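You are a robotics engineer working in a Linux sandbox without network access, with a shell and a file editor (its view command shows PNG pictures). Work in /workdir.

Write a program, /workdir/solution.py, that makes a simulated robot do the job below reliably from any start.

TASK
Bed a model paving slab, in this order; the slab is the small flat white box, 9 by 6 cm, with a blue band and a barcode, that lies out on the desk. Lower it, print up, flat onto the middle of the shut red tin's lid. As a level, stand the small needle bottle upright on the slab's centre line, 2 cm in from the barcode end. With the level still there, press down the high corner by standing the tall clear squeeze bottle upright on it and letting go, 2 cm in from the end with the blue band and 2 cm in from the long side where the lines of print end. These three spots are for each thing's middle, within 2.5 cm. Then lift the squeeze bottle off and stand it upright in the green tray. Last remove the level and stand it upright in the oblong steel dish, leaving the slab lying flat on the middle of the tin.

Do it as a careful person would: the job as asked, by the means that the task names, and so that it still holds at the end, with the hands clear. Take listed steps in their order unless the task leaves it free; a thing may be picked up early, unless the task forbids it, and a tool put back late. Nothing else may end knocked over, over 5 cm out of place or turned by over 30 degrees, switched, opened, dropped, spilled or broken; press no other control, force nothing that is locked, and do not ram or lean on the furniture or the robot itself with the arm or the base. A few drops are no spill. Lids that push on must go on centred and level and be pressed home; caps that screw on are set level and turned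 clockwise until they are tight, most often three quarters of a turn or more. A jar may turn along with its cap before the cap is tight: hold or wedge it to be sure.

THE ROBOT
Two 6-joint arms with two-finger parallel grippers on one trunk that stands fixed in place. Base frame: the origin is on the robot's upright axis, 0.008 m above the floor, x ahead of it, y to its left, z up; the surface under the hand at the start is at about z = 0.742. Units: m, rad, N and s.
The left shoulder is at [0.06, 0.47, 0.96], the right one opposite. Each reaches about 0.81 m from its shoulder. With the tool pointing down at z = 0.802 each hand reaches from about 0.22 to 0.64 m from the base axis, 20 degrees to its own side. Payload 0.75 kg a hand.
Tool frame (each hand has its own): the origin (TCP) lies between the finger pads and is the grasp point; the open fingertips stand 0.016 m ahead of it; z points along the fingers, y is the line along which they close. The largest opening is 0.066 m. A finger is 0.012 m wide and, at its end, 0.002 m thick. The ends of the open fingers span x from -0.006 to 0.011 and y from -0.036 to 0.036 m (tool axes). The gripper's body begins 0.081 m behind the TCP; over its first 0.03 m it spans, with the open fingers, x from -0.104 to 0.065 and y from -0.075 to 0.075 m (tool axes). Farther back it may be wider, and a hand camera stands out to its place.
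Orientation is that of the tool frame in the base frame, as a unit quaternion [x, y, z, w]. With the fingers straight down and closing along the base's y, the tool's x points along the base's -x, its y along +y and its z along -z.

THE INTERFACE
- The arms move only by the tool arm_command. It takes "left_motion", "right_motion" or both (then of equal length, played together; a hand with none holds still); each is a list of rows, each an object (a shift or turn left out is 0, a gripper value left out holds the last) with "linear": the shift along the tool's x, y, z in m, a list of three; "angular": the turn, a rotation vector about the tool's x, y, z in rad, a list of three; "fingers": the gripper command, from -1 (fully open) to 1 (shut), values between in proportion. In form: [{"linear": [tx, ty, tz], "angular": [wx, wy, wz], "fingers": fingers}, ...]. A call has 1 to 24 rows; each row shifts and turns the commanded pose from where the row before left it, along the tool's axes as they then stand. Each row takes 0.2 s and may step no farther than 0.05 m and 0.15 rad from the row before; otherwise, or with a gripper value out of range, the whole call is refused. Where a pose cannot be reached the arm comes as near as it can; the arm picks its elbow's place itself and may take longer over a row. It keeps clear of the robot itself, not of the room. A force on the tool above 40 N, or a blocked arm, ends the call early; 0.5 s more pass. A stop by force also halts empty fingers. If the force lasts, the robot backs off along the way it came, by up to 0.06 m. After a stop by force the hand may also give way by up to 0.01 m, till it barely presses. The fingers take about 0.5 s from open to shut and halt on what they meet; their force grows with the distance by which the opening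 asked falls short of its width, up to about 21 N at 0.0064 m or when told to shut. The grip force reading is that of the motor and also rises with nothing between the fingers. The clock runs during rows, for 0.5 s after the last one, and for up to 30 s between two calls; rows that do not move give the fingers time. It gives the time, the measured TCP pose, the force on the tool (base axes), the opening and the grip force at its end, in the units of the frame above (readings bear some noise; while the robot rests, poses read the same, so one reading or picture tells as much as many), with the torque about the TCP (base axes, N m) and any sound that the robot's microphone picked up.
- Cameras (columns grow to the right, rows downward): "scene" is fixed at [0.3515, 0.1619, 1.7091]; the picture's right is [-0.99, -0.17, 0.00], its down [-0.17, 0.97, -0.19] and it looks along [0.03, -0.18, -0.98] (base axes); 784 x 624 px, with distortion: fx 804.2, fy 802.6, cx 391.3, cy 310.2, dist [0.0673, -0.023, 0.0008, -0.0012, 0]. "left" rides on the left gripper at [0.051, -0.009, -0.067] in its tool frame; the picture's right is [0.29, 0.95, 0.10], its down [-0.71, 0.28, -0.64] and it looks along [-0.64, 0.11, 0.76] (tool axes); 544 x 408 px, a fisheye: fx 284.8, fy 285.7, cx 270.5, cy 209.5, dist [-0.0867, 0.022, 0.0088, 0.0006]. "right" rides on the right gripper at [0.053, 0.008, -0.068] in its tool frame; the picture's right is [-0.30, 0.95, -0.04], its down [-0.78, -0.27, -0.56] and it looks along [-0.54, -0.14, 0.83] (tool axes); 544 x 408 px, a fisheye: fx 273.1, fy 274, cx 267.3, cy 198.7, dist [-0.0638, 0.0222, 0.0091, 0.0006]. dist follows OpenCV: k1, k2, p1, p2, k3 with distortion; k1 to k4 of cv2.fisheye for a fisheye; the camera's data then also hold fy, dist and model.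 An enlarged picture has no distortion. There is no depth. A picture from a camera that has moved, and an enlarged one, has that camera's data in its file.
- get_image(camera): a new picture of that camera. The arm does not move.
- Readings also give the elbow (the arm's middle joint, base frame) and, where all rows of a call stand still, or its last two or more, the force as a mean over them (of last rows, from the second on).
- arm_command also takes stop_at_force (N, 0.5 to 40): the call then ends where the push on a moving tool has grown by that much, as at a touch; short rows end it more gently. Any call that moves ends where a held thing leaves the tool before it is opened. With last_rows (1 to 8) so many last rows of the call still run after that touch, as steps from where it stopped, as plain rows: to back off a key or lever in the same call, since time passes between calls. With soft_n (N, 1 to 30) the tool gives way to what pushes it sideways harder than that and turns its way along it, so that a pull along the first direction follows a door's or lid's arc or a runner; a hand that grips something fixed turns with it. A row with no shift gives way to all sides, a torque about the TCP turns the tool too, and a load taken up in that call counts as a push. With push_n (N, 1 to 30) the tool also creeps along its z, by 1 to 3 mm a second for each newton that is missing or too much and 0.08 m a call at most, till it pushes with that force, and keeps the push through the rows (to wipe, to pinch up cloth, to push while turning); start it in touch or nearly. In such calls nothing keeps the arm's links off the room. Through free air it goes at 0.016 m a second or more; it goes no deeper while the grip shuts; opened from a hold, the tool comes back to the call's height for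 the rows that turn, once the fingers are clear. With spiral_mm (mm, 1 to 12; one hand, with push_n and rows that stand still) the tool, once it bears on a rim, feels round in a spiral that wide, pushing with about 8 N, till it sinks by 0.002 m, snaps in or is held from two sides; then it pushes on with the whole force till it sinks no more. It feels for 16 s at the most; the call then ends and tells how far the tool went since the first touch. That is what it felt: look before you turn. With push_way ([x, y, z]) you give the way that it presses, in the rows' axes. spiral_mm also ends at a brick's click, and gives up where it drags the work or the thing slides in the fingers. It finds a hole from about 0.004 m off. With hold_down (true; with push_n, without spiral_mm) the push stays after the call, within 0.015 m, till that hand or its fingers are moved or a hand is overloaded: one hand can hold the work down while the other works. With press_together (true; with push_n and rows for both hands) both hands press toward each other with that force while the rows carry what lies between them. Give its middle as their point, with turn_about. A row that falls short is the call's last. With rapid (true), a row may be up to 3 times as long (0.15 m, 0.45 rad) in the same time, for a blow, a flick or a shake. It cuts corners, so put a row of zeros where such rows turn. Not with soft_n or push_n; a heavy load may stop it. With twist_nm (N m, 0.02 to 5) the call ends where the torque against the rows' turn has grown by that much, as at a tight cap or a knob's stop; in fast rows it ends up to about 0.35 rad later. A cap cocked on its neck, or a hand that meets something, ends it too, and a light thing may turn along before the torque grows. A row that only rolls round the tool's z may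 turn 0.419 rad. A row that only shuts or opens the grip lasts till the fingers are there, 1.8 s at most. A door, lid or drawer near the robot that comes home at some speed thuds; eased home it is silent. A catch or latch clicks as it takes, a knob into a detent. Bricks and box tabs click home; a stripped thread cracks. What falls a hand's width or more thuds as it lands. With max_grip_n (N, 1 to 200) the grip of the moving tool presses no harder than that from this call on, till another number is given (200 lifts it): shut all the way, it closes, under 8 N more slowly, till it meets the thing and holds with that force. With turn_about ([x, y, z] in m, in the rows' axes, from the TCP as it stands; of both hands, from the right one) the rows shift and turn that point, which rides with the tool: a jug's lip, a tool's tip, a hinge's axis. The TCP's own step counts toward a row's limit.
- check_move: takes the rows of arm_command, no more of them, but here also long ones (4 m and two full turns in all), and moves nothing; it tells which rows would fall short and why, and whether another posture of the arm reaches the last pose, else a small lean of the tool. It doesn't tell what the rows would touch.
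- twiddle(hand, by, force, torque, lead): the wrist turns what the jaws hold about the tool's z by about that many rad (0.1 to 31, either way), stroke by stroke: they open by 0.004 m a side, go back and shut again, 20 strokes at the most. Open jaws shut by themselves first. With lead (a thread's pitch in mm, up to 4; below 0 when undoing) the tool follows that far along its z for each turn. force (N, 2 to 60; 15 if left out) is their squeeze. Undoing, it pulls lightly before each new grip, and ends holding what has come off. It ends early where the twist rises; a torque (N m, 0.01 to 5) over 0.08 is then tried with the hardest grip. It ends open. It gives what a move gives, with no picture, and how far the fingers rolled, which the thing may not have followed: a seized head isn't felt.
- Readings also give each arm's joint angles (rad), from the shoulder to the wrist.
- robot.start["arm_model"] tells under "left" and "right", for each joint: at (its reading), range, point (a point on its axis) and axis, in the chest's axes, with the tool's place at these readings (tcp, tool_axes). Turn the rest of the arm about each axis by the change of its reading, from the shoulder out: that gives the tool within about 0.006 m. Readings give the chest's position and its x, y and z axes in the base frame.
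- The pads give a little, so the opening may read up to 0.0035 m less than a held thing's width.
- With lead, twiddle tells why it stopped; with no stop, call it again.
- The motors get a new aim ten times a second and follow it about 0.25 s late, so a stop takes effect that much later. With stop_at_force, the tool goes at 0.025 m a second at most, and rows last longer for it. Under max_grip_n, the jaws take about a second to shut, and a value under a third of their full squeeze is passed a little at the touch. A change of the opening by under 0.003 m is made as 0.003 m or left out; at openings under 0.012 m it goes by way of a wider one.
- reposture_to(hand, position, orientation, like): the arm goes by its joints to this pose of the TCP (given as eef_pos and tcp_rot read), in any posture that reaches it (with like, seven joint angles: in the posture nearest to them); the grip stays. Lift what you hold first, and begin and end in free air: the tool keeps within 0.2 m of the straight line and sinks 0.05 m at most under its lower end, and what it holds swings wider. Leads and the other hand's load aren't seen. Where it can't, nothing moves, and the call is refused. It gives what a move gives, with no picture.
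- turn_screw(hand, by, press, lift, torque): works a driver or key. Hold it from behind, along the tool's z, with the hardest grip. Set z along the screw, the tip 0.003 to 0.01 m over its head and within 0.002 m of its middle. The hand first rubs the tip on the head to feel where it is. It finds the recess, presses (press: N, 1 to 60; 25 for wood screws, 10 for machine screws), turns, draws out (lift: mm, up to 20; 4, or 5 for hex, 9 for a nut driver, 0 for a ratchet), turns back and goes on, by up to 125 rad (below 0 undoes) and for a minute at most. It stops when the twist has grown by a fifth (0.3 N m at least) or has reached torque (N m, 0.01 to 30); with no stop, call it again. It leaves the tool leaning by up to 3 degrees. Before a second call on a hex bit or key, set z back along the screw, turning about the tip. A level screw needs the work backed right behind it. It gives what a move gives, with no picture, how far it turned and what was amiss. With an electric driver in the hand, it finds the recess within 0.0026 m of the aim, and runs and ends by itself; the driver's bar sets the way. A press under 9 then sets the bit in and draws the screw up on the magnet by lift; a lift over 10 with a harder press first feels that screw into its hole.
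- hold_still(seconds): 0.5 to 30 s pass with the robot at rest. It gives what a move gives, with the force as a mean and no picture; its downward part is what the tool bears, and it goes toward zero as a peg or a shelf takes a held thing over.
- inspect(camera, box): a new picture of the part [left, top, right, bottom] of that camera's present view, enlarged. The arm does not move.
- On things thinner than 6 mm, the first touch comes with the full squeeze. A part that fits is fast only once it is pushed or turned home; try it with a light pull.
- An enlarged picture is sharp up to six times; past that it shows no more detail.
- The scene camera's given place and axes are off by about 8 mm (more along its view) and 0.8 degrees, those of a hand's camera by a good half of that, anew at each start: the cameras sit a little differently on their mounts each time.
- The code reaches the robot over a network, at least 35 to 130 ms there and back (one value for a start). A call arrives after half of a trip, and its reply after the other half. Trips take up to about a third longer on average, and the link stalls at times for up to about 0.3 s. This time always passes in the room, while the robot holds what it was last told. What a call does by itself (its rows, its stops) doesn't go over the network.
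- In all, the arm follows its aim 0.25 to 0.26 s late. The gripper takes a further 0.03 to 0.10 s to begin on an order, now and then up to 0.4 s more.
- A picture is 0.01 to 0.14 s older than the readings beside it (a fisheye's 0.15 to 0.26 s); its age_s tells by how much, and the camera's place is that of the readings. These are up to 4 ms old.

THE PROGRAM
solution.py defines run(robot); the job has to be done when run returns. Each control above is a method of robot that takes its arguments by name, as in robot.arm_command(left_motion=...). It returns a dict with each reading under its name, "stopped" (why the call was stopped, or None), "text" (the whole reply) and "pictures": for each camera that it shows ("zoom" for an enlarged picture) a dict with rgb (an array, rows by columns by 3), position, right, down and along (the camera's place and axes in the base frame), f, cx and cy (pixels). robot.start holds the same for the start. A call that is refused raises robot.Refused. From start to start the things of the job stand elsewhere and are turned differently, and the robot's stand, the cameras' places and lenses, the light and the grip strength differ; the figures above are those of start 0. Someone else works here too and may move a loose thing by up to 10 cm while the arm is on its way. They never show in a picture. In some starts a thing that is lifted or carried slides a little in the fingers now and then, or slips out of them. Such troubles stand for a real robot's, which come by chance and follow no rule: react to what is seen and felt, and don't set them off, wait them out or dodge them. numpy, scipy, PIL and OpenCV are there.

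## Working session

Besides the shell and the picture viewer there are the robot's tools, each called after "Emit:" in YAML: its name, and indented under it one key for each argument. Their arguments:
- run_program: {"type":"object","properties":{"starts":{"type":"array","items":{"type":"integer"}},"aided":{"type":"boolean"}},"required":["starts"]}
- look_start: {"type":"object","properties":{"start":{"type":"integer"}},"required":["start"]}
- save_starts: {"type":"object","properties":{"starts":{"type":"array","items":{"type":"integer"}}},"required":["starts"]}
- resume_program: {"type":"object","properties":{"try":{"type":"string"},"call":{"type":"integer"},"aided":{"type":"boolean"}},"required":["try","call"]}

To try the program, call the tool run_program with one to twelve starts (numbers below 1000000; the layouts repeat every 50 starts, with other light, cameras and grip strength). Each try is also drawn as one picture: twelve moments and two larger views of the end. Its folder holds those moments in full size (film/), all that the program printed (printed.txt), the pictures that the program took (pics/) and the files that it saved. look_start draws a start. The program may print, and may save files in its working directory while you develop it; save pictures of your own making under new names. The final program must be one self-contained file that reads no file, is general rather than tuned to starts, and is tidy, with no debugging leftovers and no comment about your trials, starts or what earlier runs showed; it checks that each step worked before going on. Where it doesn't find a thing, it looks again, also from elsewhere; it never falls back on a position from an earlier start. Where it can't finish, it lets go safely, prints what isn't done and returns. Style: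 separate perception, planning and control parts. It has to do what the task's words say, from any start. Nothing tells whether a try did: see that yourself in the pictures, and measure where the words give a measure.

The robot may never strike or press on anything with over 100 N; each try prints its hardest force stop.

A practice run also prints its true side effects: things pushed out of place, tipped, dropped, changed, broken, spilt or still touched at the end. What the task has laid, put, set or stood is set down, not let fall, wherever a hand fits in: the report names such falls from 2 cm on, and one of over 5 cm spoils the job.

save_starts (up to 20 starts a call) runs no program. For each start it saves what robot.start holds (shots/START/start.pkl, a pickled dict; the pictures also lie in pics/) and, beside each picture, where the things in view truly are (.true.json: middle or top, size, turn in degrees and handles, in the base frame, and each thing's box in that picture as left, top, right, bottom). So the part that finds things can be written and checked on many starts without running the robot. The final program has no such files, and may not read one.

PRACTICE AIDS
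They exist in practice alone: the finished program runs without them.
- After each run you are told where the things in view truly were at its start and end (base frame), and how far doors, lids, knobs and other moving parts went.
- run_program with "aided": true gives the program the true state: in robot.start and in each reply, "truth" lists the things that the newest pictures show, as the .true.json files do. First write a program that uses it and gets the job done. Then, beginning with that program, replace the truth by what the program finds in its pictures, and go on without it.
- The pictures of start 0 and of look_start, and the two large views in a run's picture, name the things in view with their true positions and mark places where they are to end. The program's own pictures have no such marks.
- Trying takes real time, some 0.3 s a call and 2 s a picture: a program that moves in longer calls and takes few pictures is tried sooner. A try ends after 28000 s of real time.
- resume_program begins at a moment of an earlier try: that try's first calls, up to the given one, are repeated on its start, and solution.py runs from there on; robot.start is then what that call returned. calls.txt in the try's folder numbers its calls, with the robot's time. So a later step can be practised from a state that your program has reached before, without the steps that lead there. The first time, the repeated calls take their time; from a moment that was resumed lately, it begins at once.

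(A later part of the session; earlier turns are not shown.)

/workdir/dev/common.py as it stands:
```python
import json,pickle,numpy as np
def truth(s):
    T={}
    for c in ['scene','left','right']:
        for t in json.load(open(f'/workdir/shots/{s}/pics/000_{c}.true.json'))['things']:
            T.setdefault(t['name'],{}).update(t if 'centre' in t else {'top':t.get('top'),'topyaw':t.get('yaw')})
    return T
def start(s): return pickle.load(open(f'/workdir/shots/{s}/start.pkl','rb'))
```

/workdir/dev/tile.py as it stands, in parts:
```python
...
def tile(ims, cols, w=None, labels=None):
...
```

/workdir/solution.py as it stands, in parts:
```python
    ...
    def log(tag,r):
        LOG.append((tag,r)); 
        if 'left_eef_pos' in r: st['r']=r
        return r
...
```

View /workdir/view/a.png

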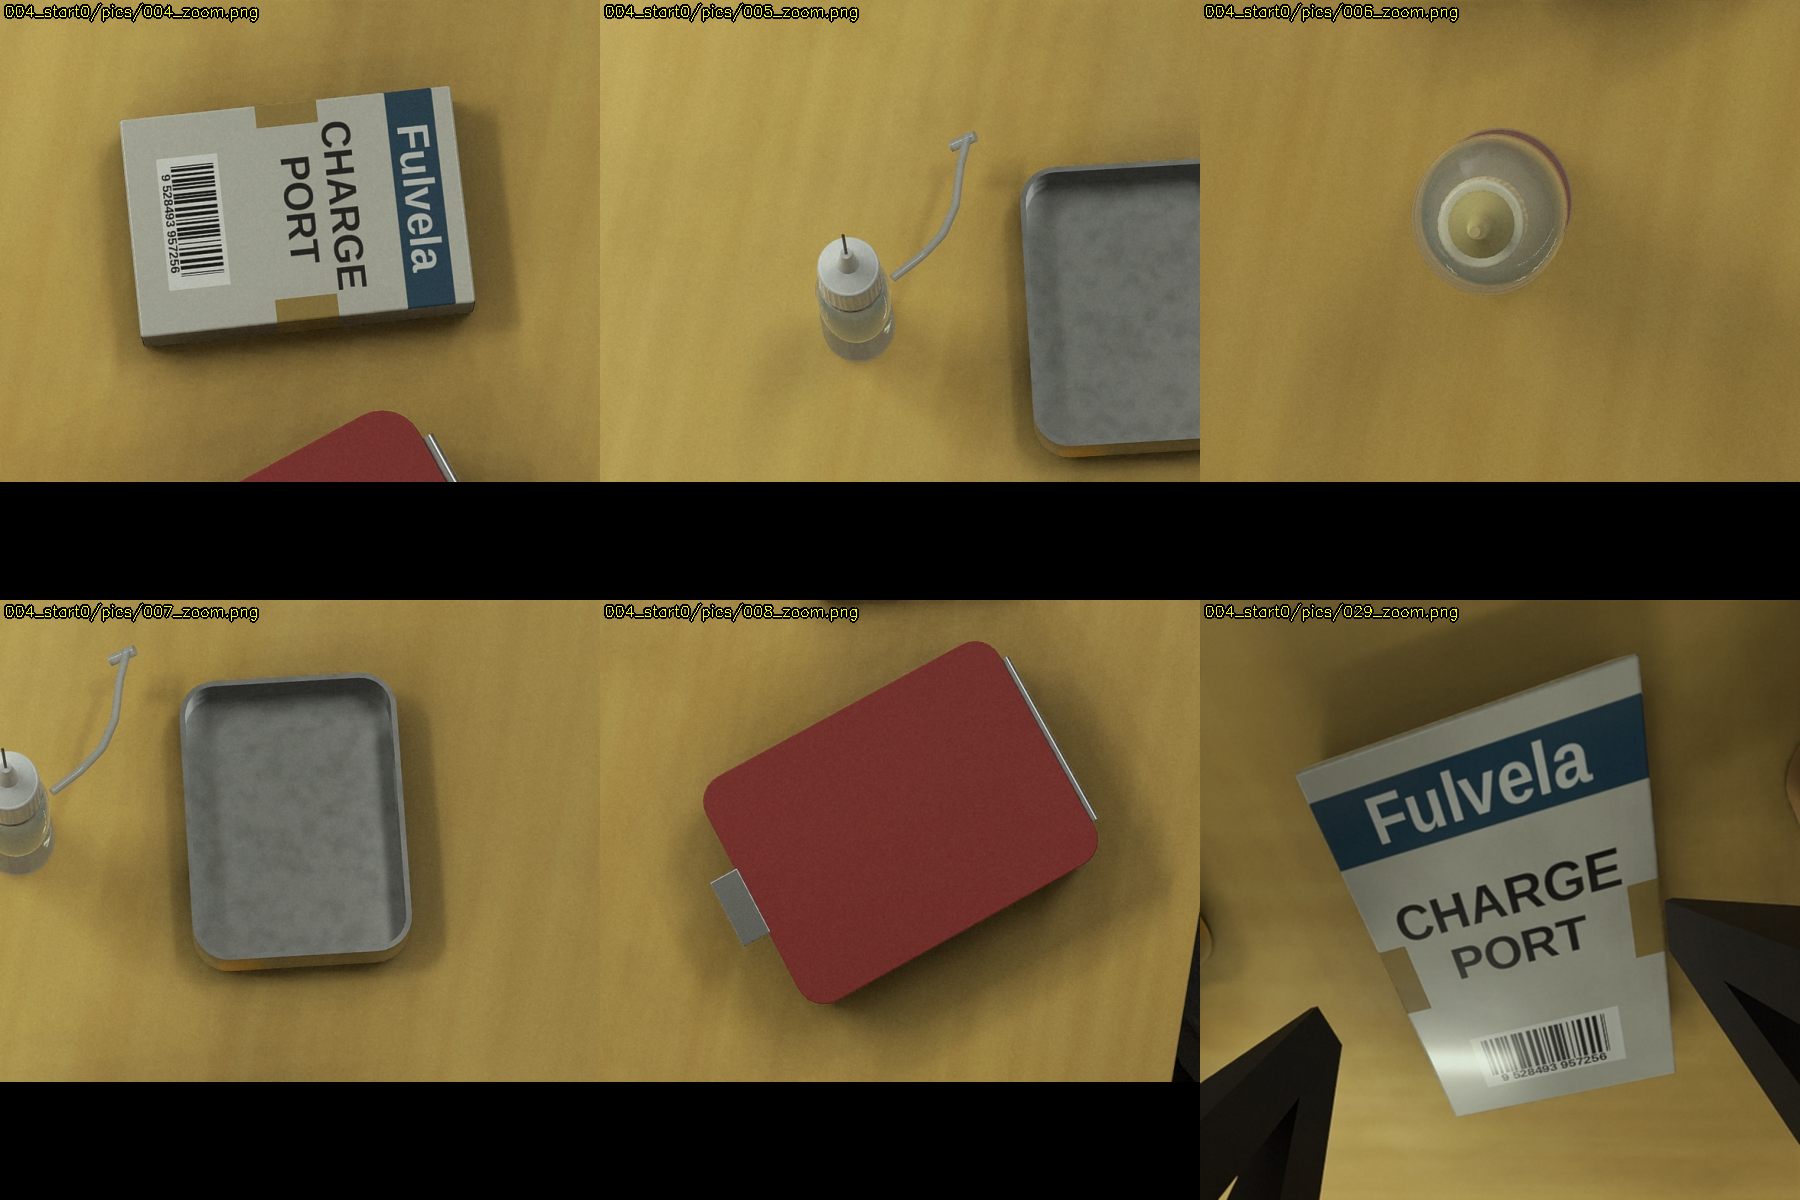

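```bash
cd /workdir && R=runs/004_start0; cat > dev/geo.py <<'E'
import numpy as np, cv2
from scipy.spatial.transform import Rotation as Rot
def project(P,X):
    X=np.atleast_2d(np.array(X,float)); d=(X-P['position'])@np.array([P['right'],P['down'],P['along']]).T
    m=P.get('model'); fy=P.get('fy',P['f'])
    if m=='fisheye':
        r=np.hypot(d[:,0],d[:,1]); th=np.arctan2(r,d[:,2]); k=P['dist']
        td=th*(1+k[0]*th**2+k[1]*th**4+k[2]*th**6+k[3]*th**8); s=td/np.maximum(r,1e-12)
        x,y=d[:,0]*s,d[:,1]*s
    else:
        x,y=d[:,0]/d[:,2],d[:,1]/d[:,2]
        if 'dist' in P:
            k1,k2,p1,p2,k3=P['dist']; r2=x*x+y*y; g=1+k1*r2+k2*r2**2+k3*r2**3
            x,y=x*g+2*p1*x*y+p2*(r2+2*x*x), y*g+p1*(r2+2*y*y)+2*p2*x*y
    return np.c_[P['cx']+P['f']*x,P['cy']+fy*y]
class Kin:
    def __init__(s,m,chest):
        s.idx=[i for i,a in enumerate(m['axis']) if np.linalg.norm(a)>.5]
        s.at=np.array(m['at'])[s.idx]; s.ax=np.array(m['axis'])[s.idx]; s.ax/=np.linalg.norm(s.ax,axis=1)[:,None]
        s.pt=np.array(m['point'])[s.idx]+chest; s.rng=np.array(m['range'])[s.idx]
        s.tcp=np.array(m['tcp'])+chest; s.R=Rot.from_matrix(np.array(m['tool_axes']).T).as_matrix()
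    def fk(s,q,jac=False):
        R=np.eye(3);t=np.zeros(3);A=[];Pn=[]
        for a,p,d in zip(s.ax,s.pt,q-s.at):
            A.append(R@a);Pn.append(R@p+t)
            Ri=cv2.Rodrigues(a*d)[0]; t=t+R@(p-Ri@p); R=R@Ri
        p=R@s.tcp+t
        if jac: return p,R@s.R,np.r_[np.cross(A,p-np.array(Pn)).T,np.array(A).T]
        return p,R@s.R
    def ik(s,p,R,q):
        q=np.array(q,float)
        for i in range(50):
            pp,RR,J=s.fk(q,True); e=np.r_[p-pp,Rot.from_matrix(R@RR.T).as_rotvec()]
            if np.abs(e).max()<1e-7: break
            q+=np.linalg.solve(J.T@J+1e-6*np.eye(6),J.T@e)
        return q
E
python3 - <<'E'
import sys; sys.path.insert(0,'dev')
from geo import *; from tile import tile
import pickle
np.set_printoptions(precision=2,suppress=True,linewidth=200)
L=pickle.load(open('runs/004_start0/log.pkl','rb'))
S=L[0][1]
for tr in [0,1]:
  K={h:Kin(S['arm_model'][h],np.array(S['chest position'])) for h in ['left','right']}
  if tr: 
    for k in K.values(): k.R=k.R.T
  print([np.degrees(Rot.from_matrix(K[h].R@Rot.from_quat(S[h+'_tcp_rot']).as_matrix().T).as_rotvec()) for h in K])
last={h:np.array(S[h+'_joint angles'])[K[h].idx] for h in K}
for t,r in L:
    if 'cmd' in r:
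        h,p,R=r['cmd'];k=K[h];q=np.array(r[h+'_joint angles'])[k.idx]
        qc=k.ik(p,R,q)
        print(h[0],'fkerr',(k.fk(q)[0]-r[h+'_eef_pos'])*1e3,'dq',np.round((q-last[h])*1e3),'q-qc',np.round((q-qc)*1e3)); last[h]=q
T={t['name']:t for t in S['truth'] if 'centre' in t}
def box(t):
    c=np.array(t['centre']);a=np.radians(t['yaw']);sx,sy,sz=np.array(t['size'])/2
    u=np.array([np.cos(a),np.sin(a),0]);v=np.array([-np.sin(a),np.cos(a),0])
    C=[c+u*sx*i+v*sy*j+[0,0,sz] for i,j in [(1,1),(1,-1),(-1,-1),(-1,1),(1,1)]]
    return np.concatenate([np.linspace(C[i],C[i+1],10) for i in range(4)])
ims=[];cur=S
for t,r in L:
    if t=='move': cur=r
    for h in ['left','right']:
        if t=='img' and h in r['pictures']:
            P=r['pictures'][h];im=P['rgb'][...,::-1].copy()
            for n in ['boxed charge port','red battery tin','needle cap','nozzle cap','steel parts dish','green ready tray']:
                cv2.polylines(im,[np.int32(project(P,box(T[n]))*8)],False,(255,0,255),1,cv2.LINE_AA,3)
            R=Rot.from_quat(cur[h+'_tcp_rot']).as_matrix();w=cur[h+'_gripper_width']/2
            for x in [[0,w,0.016],[0,-w,0.016],[0,0,0]]:
                cv2.circle(im,tuple(np.int32(project(P,cur[h+'_eef_pos']+R@x)[0])),2,(0,255,0),-1)
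            ims.append(im)
cv2.imwrite('view/a.png',tile([ims[i] for i in [0,2,4,5,6,7,8,10,11]],3))
E
```

```text
[array([ 0.04,  0.01, -0.01]), array([ 0.02,  0.01, -0.03])]
[array([ 0.04, -1.39, -0.02]), array([ 0.02, -0.92, -0.02])]
l fkerr [-0.17  0.58 -0.18] dq [-678. -587.  651.    3.  -73. -683.] q-qc [  2.  -9.  16.   8. -26.  -3.]
r fkerr [-0.27  0.09  0.01] dq [-892. -703.  763.   12.  -72. -895.] q-qc [ -6.   0.   8.  14. -23. -10.]
r fkerr [-0.09  0.52 -0.04] dq [ 1052.  1108. -1446.   -15.   332.   780.] q-qc [  1. -32.  46. -13. -31.   2.]
r fkerr [0.21 0.54 0.32] dq [   0.   14.  213.    0. -218.    2.] q-qc [  1. -12.  13. -13. -10.   7.]
r fkerr [ 0.06  0.55 -0.05] dq [   0.   30.   93.    0. -137.    0.] q-qc [  1. -23.  14. -13. -13.   8.]
r fkerr [ 0.24  0.72 -0.17] dq [  0.  48.  45.   0. -94.   1.] q-qc [  1. -26.  17. -14. -15.  10.]
r fkerr [0.44 0.24 0.06] dq [  0.  25.   9.  -2. -33.   0.] q-qc [  1. -23.  17. -16. -16.  10.]
r fkerr [ 0.76  0.27 -0.12] dq [ 0. 10. -4.  0. -2.  0.] q-qc [ -2. -20.  26. -16. -24.   8.]
r fkerr [ 0.29 -0.1  -0.34] dq [  2.   7. -14.   0.   9.   4.] q-qc [ -2. -19.  25. -16. -22.  10.]
r fkerr [0.52 0.38 0.22] dq [  2.   7. -15.   0.   7.   1.] q-qc [ -2. -19.  23. -16. -21.   9.]
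r fkerr [-0.1   0.23  0.21] dq [2. 0. 0. 0. 2. 0.] q-qc [  2. -12.  10. -16. -13.  11.]
r fkerr [0.03 0.33 0.16] dq [ 0.  0.  8.  0. -4.  0.] q-qc [  4.  -6.   5. -16. -10.  13.]
r fkerr [0.05 0.26 0.18] dq [ 0.  0. 11.  0. -7.  0.] q-qc [  7.   1.   3. -16. -11.  15.]
r fkerr [-0.11  0.18 -0.66] dq [-2.  2. 16.  0. -7.  0.] q-qc [  7.   9.   6. -16. -12.  18.]
r fkerr [0.01 0.41 0.35] dq [ 0. -2.  1.  0.  0.  0.] q-qc [  5.   1.  20. -16. -18.  15.]
r fkerr [ 0.05 -0.1  -0.59] dq [   0.  -92. -165.    0.  280.    0.] q-qc [  5.  28.  23. -15. -25.  12.]
r fkerr [0.03 0.36 0.19] dq [-220. -142.  221.    7.  -93.   46.] q-qc [ 7. 25. -4. -9. -8.  2.]
r fkerr [0.48 0.33 0.45] dq [  -2.    7.   82.    0. -124.    0.] q-qc [  5. -17.  -6.  -9.   1.   4.]
r fkerr [-0.15  0.09 -0.35] dq [-421. -996.  918.    7.   84. -417.] q-qc [  5.  -1.   4.   4. -24.   5.]
l fkerr [-0.32 -0.07 -0.62] dq [ 753.  538. -464.   -5.  -86.  759.] q-qc [  3. -30.  36. -15. -33.   9.]
l fkerr [ 0.26  0.11 -0.11] dq [   1.   77.   85.    0. -171.    2.] q-qc [  4. -25.  12. -16. -22.  14.]
```

View /workdir/view/a.png

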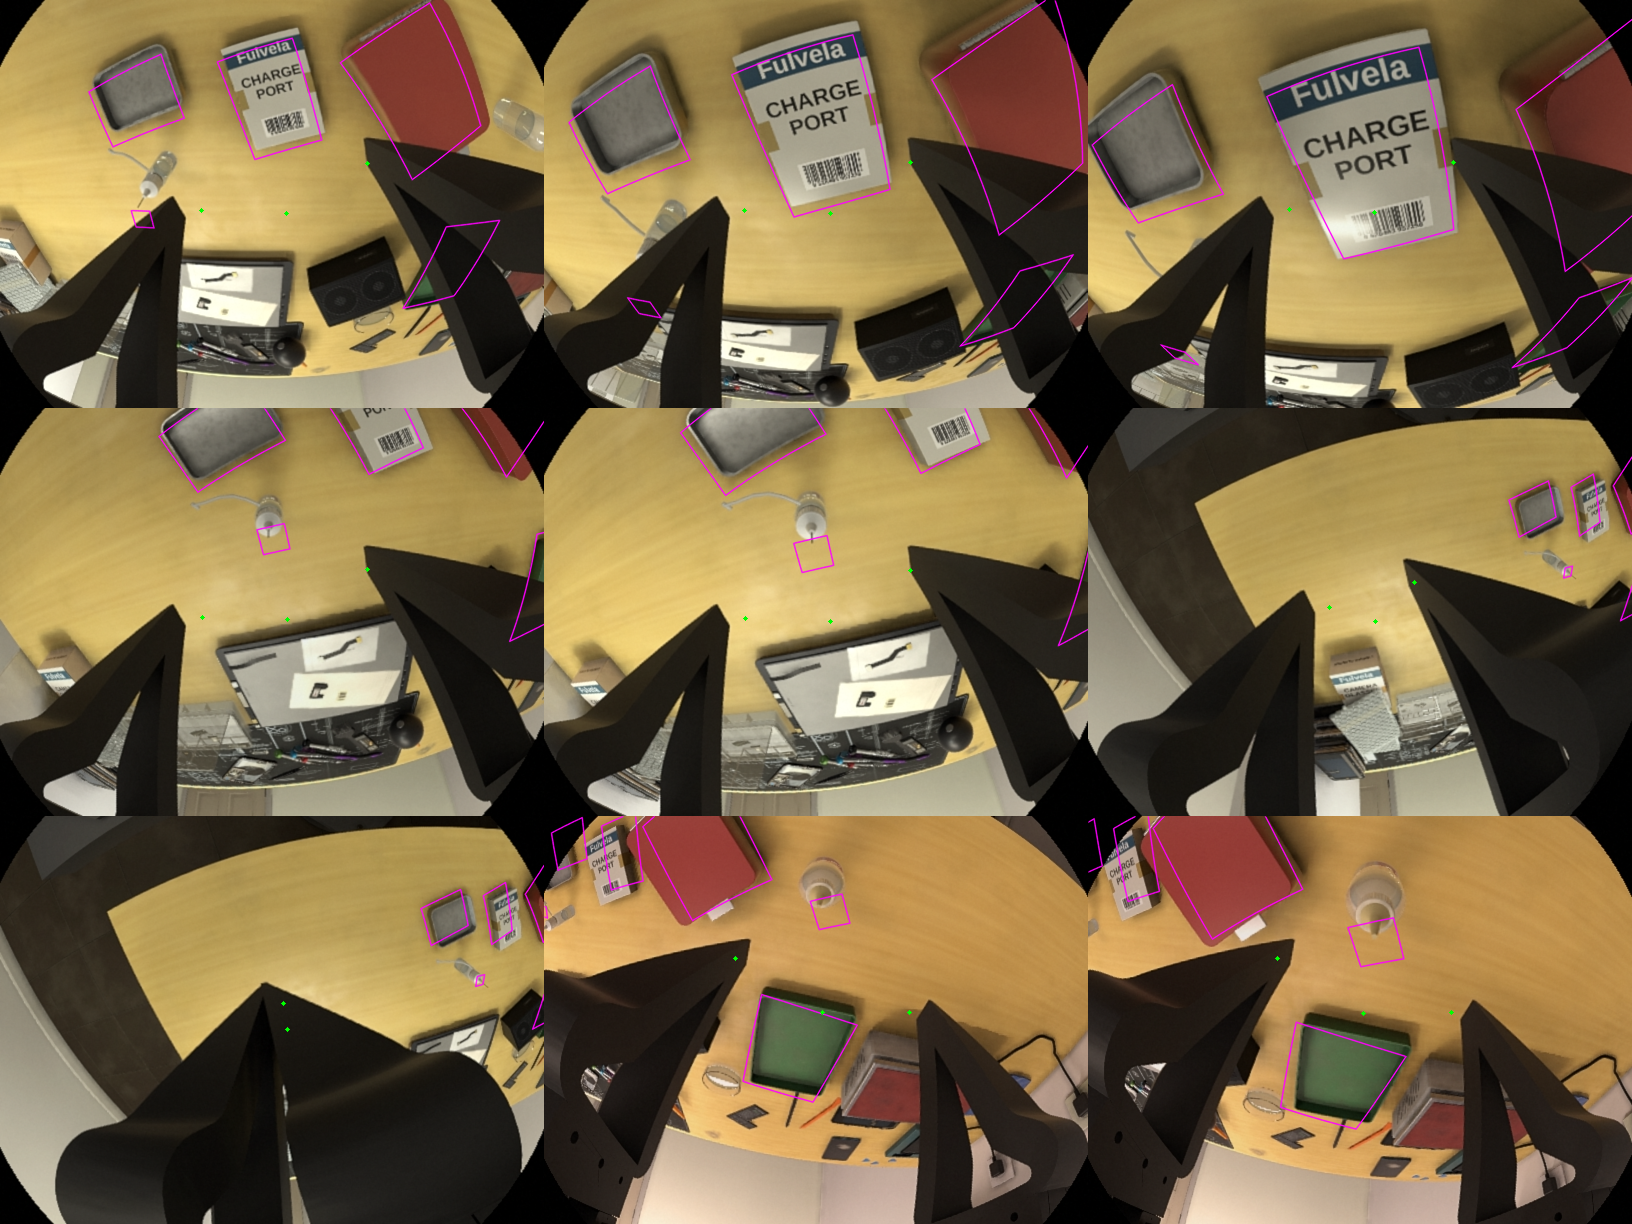

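```bash
cd /workdir && cat > dev/collect.py <<'E'
import pickle, time
LOG=[]
def orient(yaw,lean=0,head=None):
    head=yaw if head is None else head
    return Rot.from_rotvec(-lean*np.array([-np.sin(head),np.cos(head),0])).as_matrix()@Rot.from_euler('z',yaw).as_matrix()@np.diag([-1.,1,-1])
def run(robot):
    S=robot.start; rng=np.random.default_rng(int(S['left_eef_pos'][0]*1e4))
    def log(tag,r): LOG.append((tag,r)); return r
    log('start',S)
    T={t['name']:t for t in S['truth'] if 'centre' in t}
    H=['left','right']
    K={h:Kin(S['arm_model'][h],np.array(S['chest position'])) for h in H}
    qc={h:K[h].at.copy() for h in H}
    def moveq(h,q1,step=0.035):
        k=K[h];q0=qc[h]
        for n in range(1,60):
            ps=[k.fk(q0+(q1-q0)*i/n) for i in range(n+1)]
            rows=[{'linear':(a[1].T@(b[0]-a[0])).tolist(),'angular':Rot.from_matrix(a[1].T@b[1]).as_rotvec().tolist()} for a,b in zip(ps,ps[1:])]
            if all(np.linalg.norm(r['linear'])<step and np.linalg.norm(r['angular'])<0.14 for r in rows): break
        for i in range(0,n,24): r=robot.arm_command(**{h+'_motion':rows[i:i+24]})
        r['qc']=(h,q1.copy()); qc[h]=q1; log('move',r)
        if r['stopped']: print(r['stopped'])
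    def move(h,p,R):
        k=K[h]; q=qc[h].copy(); p0,R0=k.fk(q); rv=Rot.from_matrix(R@R0.T).as_rotvec()
        for t in np.linspace(0,1,12)[1:]: q=k.ik(p0+(np.array(p)-p0)*t,Rot.from_rotvec(rv*t).as_matrix()@R0,q)
        if np.linalg.norm(k.fk(q)[0]-p)>1e-4 or (q<k.rng[:,0]+.2).any() or (q>k.rng[:,1]-.1).any() or q[2]<0.4: return False
        moveq(h,q); return True
    park={'left':[0.22,0.6,1.05],'right':[0.22,-0.6,1.05]}
    for h in H: assert move(h,park[h],orient(0))
    r=log('img',robot.get_image(camera='scene'))
    T.update({t['name']:t for t in r['truth'] if 'centre' in t})
    for n in ['boxed charge port','needle cap','squeeze bottle','steel parts dish','red battery tin','green ready tray']:
        if n not in T: continue
        P=r['pictures']['scene']; cx,cy=project(P,T[n]['centre'])[0]
        w=66 if 'tin' not in n and 'tray' not in n else 110
        try: log('zoom',robot.inspect(camera='scene',box=[max(0,int(cx-w)),max(0,int(cy-w*.8)),min(784,int(cx+w)),min(624,int(cy+w*.8))]))['name']=n
        except robot.Refused as e: print(e)
    slab=np.array(T['boxed charge port']['centre']); tin=np.array(T['red battery tin']['centre']); z0=slab[2]-0.008
    for h in H:
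        if h=='right' and slab[1]>0.3: continue
        sh=K[h].pt[1]; n=0; home=qc[h].copy()
        for it in range(300):
            c=(slab+tin)/2+rng.uniform(-1,1,3)*[.12,.2,0]; c[2]=z0+rng.uniform(0.17,0.22)
            head=np.arctan2(*(c-sh)[[1,0]]); lean=rng.uniform(-0.2,0.45); yaw=head+rng.uniform(-1.6,1.6)
            R=orient(yaw,lean,head)
            cam=c+R@[0.052,0,-0.067]; ok=True
            for o in [slab,tin]:
                d=R.T@(o-cam); d/=np.linalg.norm(d)
                if not(-0.55<d[0]<0.0 and abs(d[1])<0.55): ok=False
            if not ok and it<280: continue
            if not move(h,c,R): continue
            log('img',robot.get_image(camera=h)); n+=1
            if n in (2,6):
                q=qc[h].copy()
                for sg in [1,-1]:
                    moveq(h,q+sg*np.array([.03,-.06,.05,.05,.05,.05])); moveq(h,q); log('img',robot.get_image(camera=h))
            if n>=10: break
        moveq(h,home)
    pickle.dump(LOG,open('log.pkl','wb'))
E
cat dev/geo.py dev/collect.py > solution.py; sed -i 's/range(300)/range(3000)/; s/it<280/it<2900/' solution.py
python3 - <<'E'
import sys; sys.path.insert(0,'dev')
from common import *
from collections import Counter
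for n in ['boxed charge port','red battery tin','needle bottle','squeeze bottle','steel parts dish','green ready tray','black desk speaker','glass solvent dish','screen warming plate']:
    print(n,Counter((tuple(t['size']),t['tilt'],round(t['foot_top_z'][1]-t['foot_top_z'][0],2)) for s in range(40) for t in [truth(s).get(n)] if t and 'centre' in t))
print([truth(s)['boxed charge port']['foot_top_z'][0] for s in range(40)])
print(Counter(tuple(np.round(start(s)['chest position'],2)) for s in range(40)), Counter(tuple(start(s)['arm_model']['left']['point'][1]) for s in range(40)))
E
```

```text
boxed charge port Counter({((0.06, 0.09, 0.016), 0, 0.02): 40})
red battery tin Counter({((0.096, 0.128, 0.036), 0, 0.04): 40})
needle bottle Counter({((0.069, 0.032, 0.048), 0, 0.05): 40})
squeeze bottle Counter({((0.038, 0.038, 0.086), 0, 0.09): 40})
steel parts dish Counter({((0.08, 0.06, 0.012), 0, 0.01): 39})
green ready tray Counter({((0.12, 0.18, 0.02), 0, 0.02): 27})
black desk speaker Counter({((0.106, 0.06, 0.063), 90, 0.06): 1, ((0.109, 0.06, 0.063), 90, 0.11): 1, ((0.116, 0.064, 0.067), 0, 0.07): 1, ((0.114, 0.058, 0.061), 0, 0.06): 1, ((0.115, 0.065, 0.068), 0, 0.07): 1, ((0.114, 0.063, 0.066), 90, 0.11): 1, ((0.111, 0.06, 0.062), 0, 0.06): 1, ((0.112, 0.067, 0.07), 90, 0.07): 1, ((0.116, 0.06, 0.063), 0, 0.06): 1, ((0.118, 0.06, 0.063), 90, 0.12): 1, ((0.104, 0.068, 0.071), 0, 0.07): 1, ((0.105, 0.062, 0.065), 90, 0.1): 1, ((0.11, 0.066, 0.069), 90, 0.07): 1, ((0.105, 0.067, 0.07), 0, 0.07): 1, ((0.104, 0.063, 0.066), 90, 0.1): 1, ((0.108, 0.061, 0.064), 0, 0.06): 1, ((0.118, 0.065, 0.068), 0, 0.07): 1, ((0.109, 0.064, 0.067), 0, 0.07): 1, ((0.112, 0.065, 0.068), 0, 0.07): 1, ((0.119, 0.067, 0.07), 0, 0.07): 1, ((0.109, 0.062, 0.065), 0, 0.06): 1, ((0.105, 0.064, 0.067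), 0, 0.07): 1, ((0.12, 0.065, 0.068), 0, 0.07): 1, ((0.106, 0.066, 0.069), 90, 0.11): 1, ((0.11, 0.064, 0.067), 0, 0.07): 1, ((0.119, 0.061, 0.064), 0, 0.06): 1, ((0.11, 0.058, 0.061), 0, 0.06): 1, ((0.111, 0.059, 0.062), 0, 0.06): 1, ((0.112, 0.06, 0.063), 90, 0.11): 1, ((0.106, 0.06, 0.063), 0, 0.06): 1, ((0.105, 0.059, 0.061), 0, 0.06): 1})
glass solvent dish Counter({((0.07, 0.068, 0.024), 0, 0.03): 2, ((0.07, 0.068, 0.024), 0, 0.02): 1})
screen warming plate Counter({((0.22, 0.136, 0.064), 0, 0.06): 7})
[0.742, 0.752, 0.751, 0.758, 0.75, 0.745, 0.741, 0.748, 0.75, 0.756, 0.744, 0.75, 0.754, 0.759, 0.748, 0.757, 0.751, 0.751, 0.743, 0.749, 0.741, 0.742, 0.758, 0.744, 0.757, 0.755, 0.755, 0.755, 0.754, 0.751, 0.753, 0.759, 0.746, 0.758, 0.753, 0.749, 0.757, 0.75, 0.741, 0.75]
Counter({(np.float64(0.0), np.float64(0.0), np.float64(0.96)): 40}) Counter({(0.06, 0.47, 0.0): 40})
```

Emit:
run_program:
  starts: [0,1,7,13]
  aided: true

```text
start 0: the program ran to its end; ended at 92 s after 77 calls; force stops 0; side effects: none; picture: runs/005_start0/film.png
truly, at the start (base frame, m): boxed charge port middle [0.39, -0.031, 0.75], turned 106.0 degrees; red battery tin middle [0.375, 0.095, 0.76], turned 129.0 degrees; needle bottle middle [0.447, -0.158, 0.766], turned 86.0 degrees; squeeze bottle middle [0.385, 0.229, 0.785], turned -57.0 degrees; green ready tray top [0.626, 0.246, 0.743], turned 89.0 degrees; steel parts dish top [0.38, -0.151, 0.743], turned 103.0 degrees; nozzle cap middle [0.385, 0.229, 0.837], turned -57.0 degrees; needle cap middle [0.455, -0.134, 0.801], turned 86.0 degrees; steel parts dish middle [0.38, -0.151, 0.748], turned 103.0 degrees; battery tin lid middle [0.376, 0.097, 0.779], turned to -0.0 degrees (shut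 0.0, open 100.0); black flex cable middle [0.608, -0.1, 0.758], turned 101.0 degrees; small parts bag middle [0.611, -0.098, 0.757], its own corners [[0.632, -0.14, 0.756], [0.638, -0.061, 0.756], [0.59, -0.057, 0.756], [0.584, -0.136, 0.756]], 100% lying open; green ready tray middle [0.626, 0.246, 0.752], turned 89.0 degrees; large box lid middle [0.659, -0.298, 0.817], turned to 103.9 degrees (shut 0.0, open 104.0); black desk speaker middle [0.61, 0.071, 0.772], turned 119.0 degrees; tablet screen middle [0.659, -0.12, 0.754], turned 89.0 degrees
truly, at the end (base frame, m): boxed charge port middle [0.39, -0.031, 0.75], turned 106.0 degrees; red battery tin middle [0.375, 0.095, 0.76], turned 129.0 degrees; needle bottle middle [0.447, -0.158, 0.766], turned 86.0 degrees; squeeze bottle middle [0.385, 0.229, 0.785], turned -57.0 degrees; green ready tray top [0.626, 0.246, 0.743], turned 89.0 degrees; steel parts dish top [0.38, -0.151, 0.743], turned 103.0 degrees
truly, parts that move: battery tin lid turns from 0 (shut) to 100 (open) degrees: -0 at the start, -0 to -0 on the way, -0 at the end; large box lid turns from 0 (shut) to 104 (open) degrees: 103.9 at the start, 103.9 to 103.9 on the way, 103.9 at the end

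start 1: the program ran to its end; ended at 89 s after 78 calls; force stops 0; side effects: none; picture: runs/005_start1/film.png
truly, at the start (base frame, m): boxed charge port middle [0.497, -0.108, 0.76], turned 96.0 degrees; red battery tin middle [0.469, 0.158, 0.77], turned 6.0 degrees; needle bottle middle [0.496, -0.21, 0.776], turned 74.0 degrees; squeeze bottle middle [0.421, 0.293, 0.795], turned 74.0 degrees; green ready tray top [0.637, 0.196, 0.754], turned 84.0 degrees; steel parts dish top [0.391, -0.187, 0.753], turned 109.0 degrees; nozzle cap middle [0.421, 0.293, 0.847], turned 74.0 degrees; battery tin lid middle [0.469, 0.155, 0.789], turned to -0.0 degrees (shut 0.0, open 100.0); steel parts dish middle [0.391, -0.187, 0.758], turned 109.0 degrees; needle cap middle [0.509, -0.188, 0.811], turned 74.0 degrees; green ready tray middle [0.637, 0.196, 0.762], turned 84.0 degrees; black desk speaker middle [0.64, 0.038, 0.807], turned 140.0 degrees; screen warming plate middle [0.66, 0.402, 0.784], turned 89.0 degrees; black flex cable middle [0.632, -0.141, 0.768], turned 101.0 degrees; small parts bag middle [0.635, -0.14, 0.767], its own corners [[0.656, -0.182, 0.767], [0.662, -0.102, 0.767], [0.615, -0.098, 0.766], [0.608, -0.178, 0.766]], 100% lying open; tablet screen middle [0.683, -0.161, 0.764], turned 89.0 degrees
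truly, at the end (base frame, m): boxed charge port middle [0.497, -0.108, 0.76], turned 96.0 degrees; red battery tin middle [0.469, 0.158, 0.77], turned 6.0 degrees; needle bottle middle [0.496, -0.21, 0.776], turned 74.0 degrees; squeeze bottle middle [0.421, 0.293, 0.795], turned 74.0 degrees; green ready tray top [0.637, 0.196, 0.754], turned 84.0 degrees; steel parts dish top [0.391, -0.187, 0.753], turned 109.0 degrees; nozzle cap middle [0.421, 0.293, 0.847], turned 74.0 degrees; screen warming plate cord middle [0.56, 0.646, 0.767]
truly, parts that move: battery tin lid turns from 0 (shut) to 100 (open) degrees: -0 at the start, -0 to -0 on the way, -0 at the end; large box lid turns from 0 (shut) to 104 (open) degrees: 103.9 at the start, 103.9 to 103.9 on the way, 103.9 at the end

start 7: the program ran to its end; ended at 75 s after 75 calls; force stops 0; side effects: none; picture: runs/005_start7/film.png
truly, at the start (base frame, m): boxed charge port middle [0.482, -0.141, 0.756], turned 94.0 degrees; red battery tin middle [0.445, 0.09, 0.766], turned -82.0 degrees; needle bottle middle [0.441, -0.288, 0.772], turned 91.0 degrees; squeeze bottle middle [0.403, 0.204, 0.791], turned -88.0 degrees; green ready tray top [0.6, 0.234, 0.75], turned 94.0 degrees; steel parts dish top [0.383, -0.184, 0.749], turned 84.0 degrees; nozzle cap middle [0.403, 0.204, 0.843], turned -88.0 degrees; needle cap middle [0.446, -0.264, 0.807], turned 91.0 degrees; battery tin lid middle [0.443, 0.089, 0.785], turned to -0.0 degrees (shut 0.0, open 100.0); steel parts dish middle [0.383, -0.184, 0.754], turned 84.0 degrees; black desk speaker middle [0.624, 0.066, 0.805], turned 133.0 degrees; large box lid middle [0.689, -0.3, 0.824], turned to 103.9 degrees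 (shut 0.0, open 104.0); black flex cable middle [0.626, -0.105, 0.764], turned 105.0 degrees; small parts bag middle [0.629, -0.103, 0.763], its own corners [[0.652, -0.143, 0.763], [0.654, -0.064, 0.763], [0.606, -0.063, 0.763], [0.604, -0.143, 0.763]], 100% lying open
truly, at the end (base frame, m): boxed charge port middle [0.482, -0.141, 0.756], turned 94.0 degrees; red battery tin middle [0.445, 0.09, 0.766], turned -82.0 degrees; needle bottle middle [0.441, -0.288, 0.772], turned 91.0 degrees; squeeze bottle middle [0.403, 0.204, 0.791], turned -88.0 degrees; green ready tray top [0.6, 0.234, 0.75], turned 94.0 degrees; steel parts dish top [0.383, -0.184, 0.749], turned 84.0 degrees
truly, parts that move: battery tin lid turns from 0 (shut) to 100 (open) degrees: -0 at the start, -0 to -0 on the way, -0 at the end; large box lid turns from 0 (shut) to 104 (open) degrees: 103.9 at the start, 103.9 to 103.9 on the way, 103.9 at the end; small box lid turns from 0 (shut) to 104 (open) degrees: 103.9 at the start, 103.9 to 103.9 on the way, 103.9 at the end

start 13: the program ran to its end; ended at 38 s after 42 calls; force stops 0; side effects: none; picture: runs/005_start13/film.png
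truly, at the start (base frame, m): boxed charge port middle [0.57, 0.704, 0.767], turned 146.0 degrees; red battery tin middle [0.358, 0.763, 0.777], turned 71.0 degrees; needle bottle middle [0.655, 0.669, 0.783], turned 139.0 degrees; squeeze bottle middle [0.218, 0.974, 0.802], turned 90.0 degrees; green ready tray top [0.417, 1.064, 0.761], turned 151.0 degrees; steel parts dish top [0.523, 0.616, 0.76], turned 149.0 degrees; nozzle cap middle [0.218, 0.974, 0.855], turned 90.0 degrees; battery tin lid middle [0.36, 0.762, 0.796], turned to -0.0 degrees (shut 0.0, open 100.0); green ready tray middle [0.417, 1.064, 0.769], turned 151.0 degrees
truly, at the end (base frame, m): boxed charge port middle [0.57, 0.704, 0.767], turned 146.0 degrees; red battery tin middle [0.358, 0.763, 0.777], turned 71.0 degrees; needle bottle middle [0.655, 0.669, 0.783], turned 139.0 degrees; squeeze bottle middle [0.218, 0.974, 0.802], turned 90.0 degrees; green ready tray top [0.417, 1.064, 0.761], turned 151.0 degrees; steel parts dish top [0.523, 0.616, 0.76], turned 149.0 degrees; battery tin lid middle [0.36, 0.762, 0.796], turned to -0.0 degrees (shut 0.0, open 100.0); steel parts dish middle [0.523, 0.616, 0.765], turned 149.0 degrees; nozzle cap middle [0.218, 0.974, 0.855], turned 90.0 degrees
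truly, parts that move: battery tin lid turns from 0 (shut) to 100 (open) degrees: -0 at the start, -0 to -0 on the way, -0 at the end; large box lid turns from 0 (shut) to 104 (open) degrees: 103.9 at the start, 103.9 to 103.9 on the way, 103.9 at the end
```

```bash
cd /workdir && python3 - <<'E'
import sys; sys.path.insert(0,'dev')
from geo import *; from tile import tile
import pickle
np.set_printoptions(precision=1,suppress=True,linewidth=200)
ims=[]
for s in [0,1,7,13]:
    L=pickle.load(open(f'runs/005_start{s}/log.pkl','rb')); S=L[0][1]
    K={h:Kin(S['arm_model'][h],np.array(S['chest position'])) for h in ['left','right']}
    last={h:K[h].at for h in K}; D={h:[] for h in K}
    for t,r in L:
        if 'qc' in r:
            h,qc=r['qc'];q=np.array(r[h+'_joint angles'])[K[h].idx]; D[h].append((q-last[h],q-qc)); last[h]=q
        if t=='zoom' and s: ims.append(r['pictures']['zoom']['rgb'][...,::-1])
    for h in K:
        d=np.array(D[h])*1e3
        if len(d)<5: continue
        print(s,h[0],' | '.join('%4.0f(%2.0f) %4.0f(%2.0f)'%(d[d[:,0,j]>8,1,j].mean(),d[d[:,0,j]>8,1,j].std(),d[d[:,0,j]<-8,1,j].mean(),d[d[:,0,j]<-8,1,j].std()) for j in range(6)))
        if s==1 and h=='left':
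            for a in d: print(np.int32(a[0]),np.int32(a[1]))
cv2.imwrite('view/a.png',tile(ims,6,330))
E
```

```text
0 l   -1( 3)    1( 7) |   -9( 2)   26( 8) |  -10( 5)    7( 5) |   -3(14)   -8( 5) |   -4( 3)    8( 5) |    1( 5)    4(10)
0 r   -0( 2)    3( 8) |  -15( 3)   21( 5) |   -3( 3)   11( 4) |   -2(16)   -6( 3) |   -7( 3)    5( 3) |   -3( 4)    3(13)
1 l   -2( 1)    0( 8) |   -8( 5)   29( 8) |   -8( 8)    3(12) |   -0(12)   -1( 2) |   -3( 7)    9( 8) |   -4( 4)    3( 9)
[-1349  -771   581    16   187 -1348] [-10  15  -2  16   0  -9]
[ 1581  1347 -1563   -19   119  2231] [ -2 -10   5  -3  11  -8]
[ -62   -3   68   -2  -14 -117] [ 5 11 11 -5 -9  5]
[ 22 -35  20  47  59  41] [ -2  36 -18  -8   0  -3]
[-24  24 -46 -44 -28 -46] [  3   0 -15  -2  21   0]
[-31  63 -58 -48 -50 -48] [  1   3 -23  -1  21   1]
[ 24 -26  62  46  32  41] [ -3  37 -10  -5   4  -6]
[  75 -250  480    2 -431 -205] [ -2  35 -13  -3   7   7]
[ -49 -371  603   -4 -423 -714] [  5  33 -15  -7  10  10]
[  16  178 -345    2  401 1044] [  0 -12  15  -5 -10  -1]
[  -97    62   -51     2   -30 -1239] [  5 -10   4  -3   9  10]
[ 23 -19  34  41  36  42] [ -1  30 -11 -12  -4   2]
[-25  21 -34 -34 -34 -46] [ 3 -8  4  2 11  6]
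[-29  60 -44 -54 -55 -49] [ 4 -8  9 -1  6  6]
[ 24 -16  24  41  42  41] [ -1  35 -16  -9  -1  -1]
[  79   70 -167    3  159  576] [ -2 -12  11  -5  -2  -6]
[ -93 -251  372    2 -264 -431] [ 2 21 -2 -3  5  4]
[   -9   325  -618     1   557 -1978] [  2 -11  12  -1 -10   9]
[ 246   -2   78   -3 -157 2409] [-1 30 -5 -5  3 -7]
[-1678 -1176  1186    22    72 -1561] [-19  17   0  17  -9 -19]
1 r   -2( 1)   -1( 6) |  -12( 5)   28( 9) |  -13( 9)    5( 9) |    4(12)    4( 2) |   -1( 5)   11( 5) |   -3( 3)    2( 8)
7 l   -3( 2)   -0( 6) |  -10( 4)   27( 5) |   -6( 5)    7( 7) |    5(10)    7( 2) |   -6( 5)    7( 4) |   -5( 3)    0( 8)
7 r   -2( 2)    1( 6) |   -8( 4)   27( 6) |   -7( 4)    7( 5) |    3(12)    3( 3) |   -3( 5)    9( 4) |   -4( 4)    0( 8)
13 l   -1( 3)    6( 4) |    1(11)   28(13) |  -13(15)   -2(18) |  -18( 3)   -9( 3) |   -0(11)    6( 8) |    1( 4)    9( 5)
```

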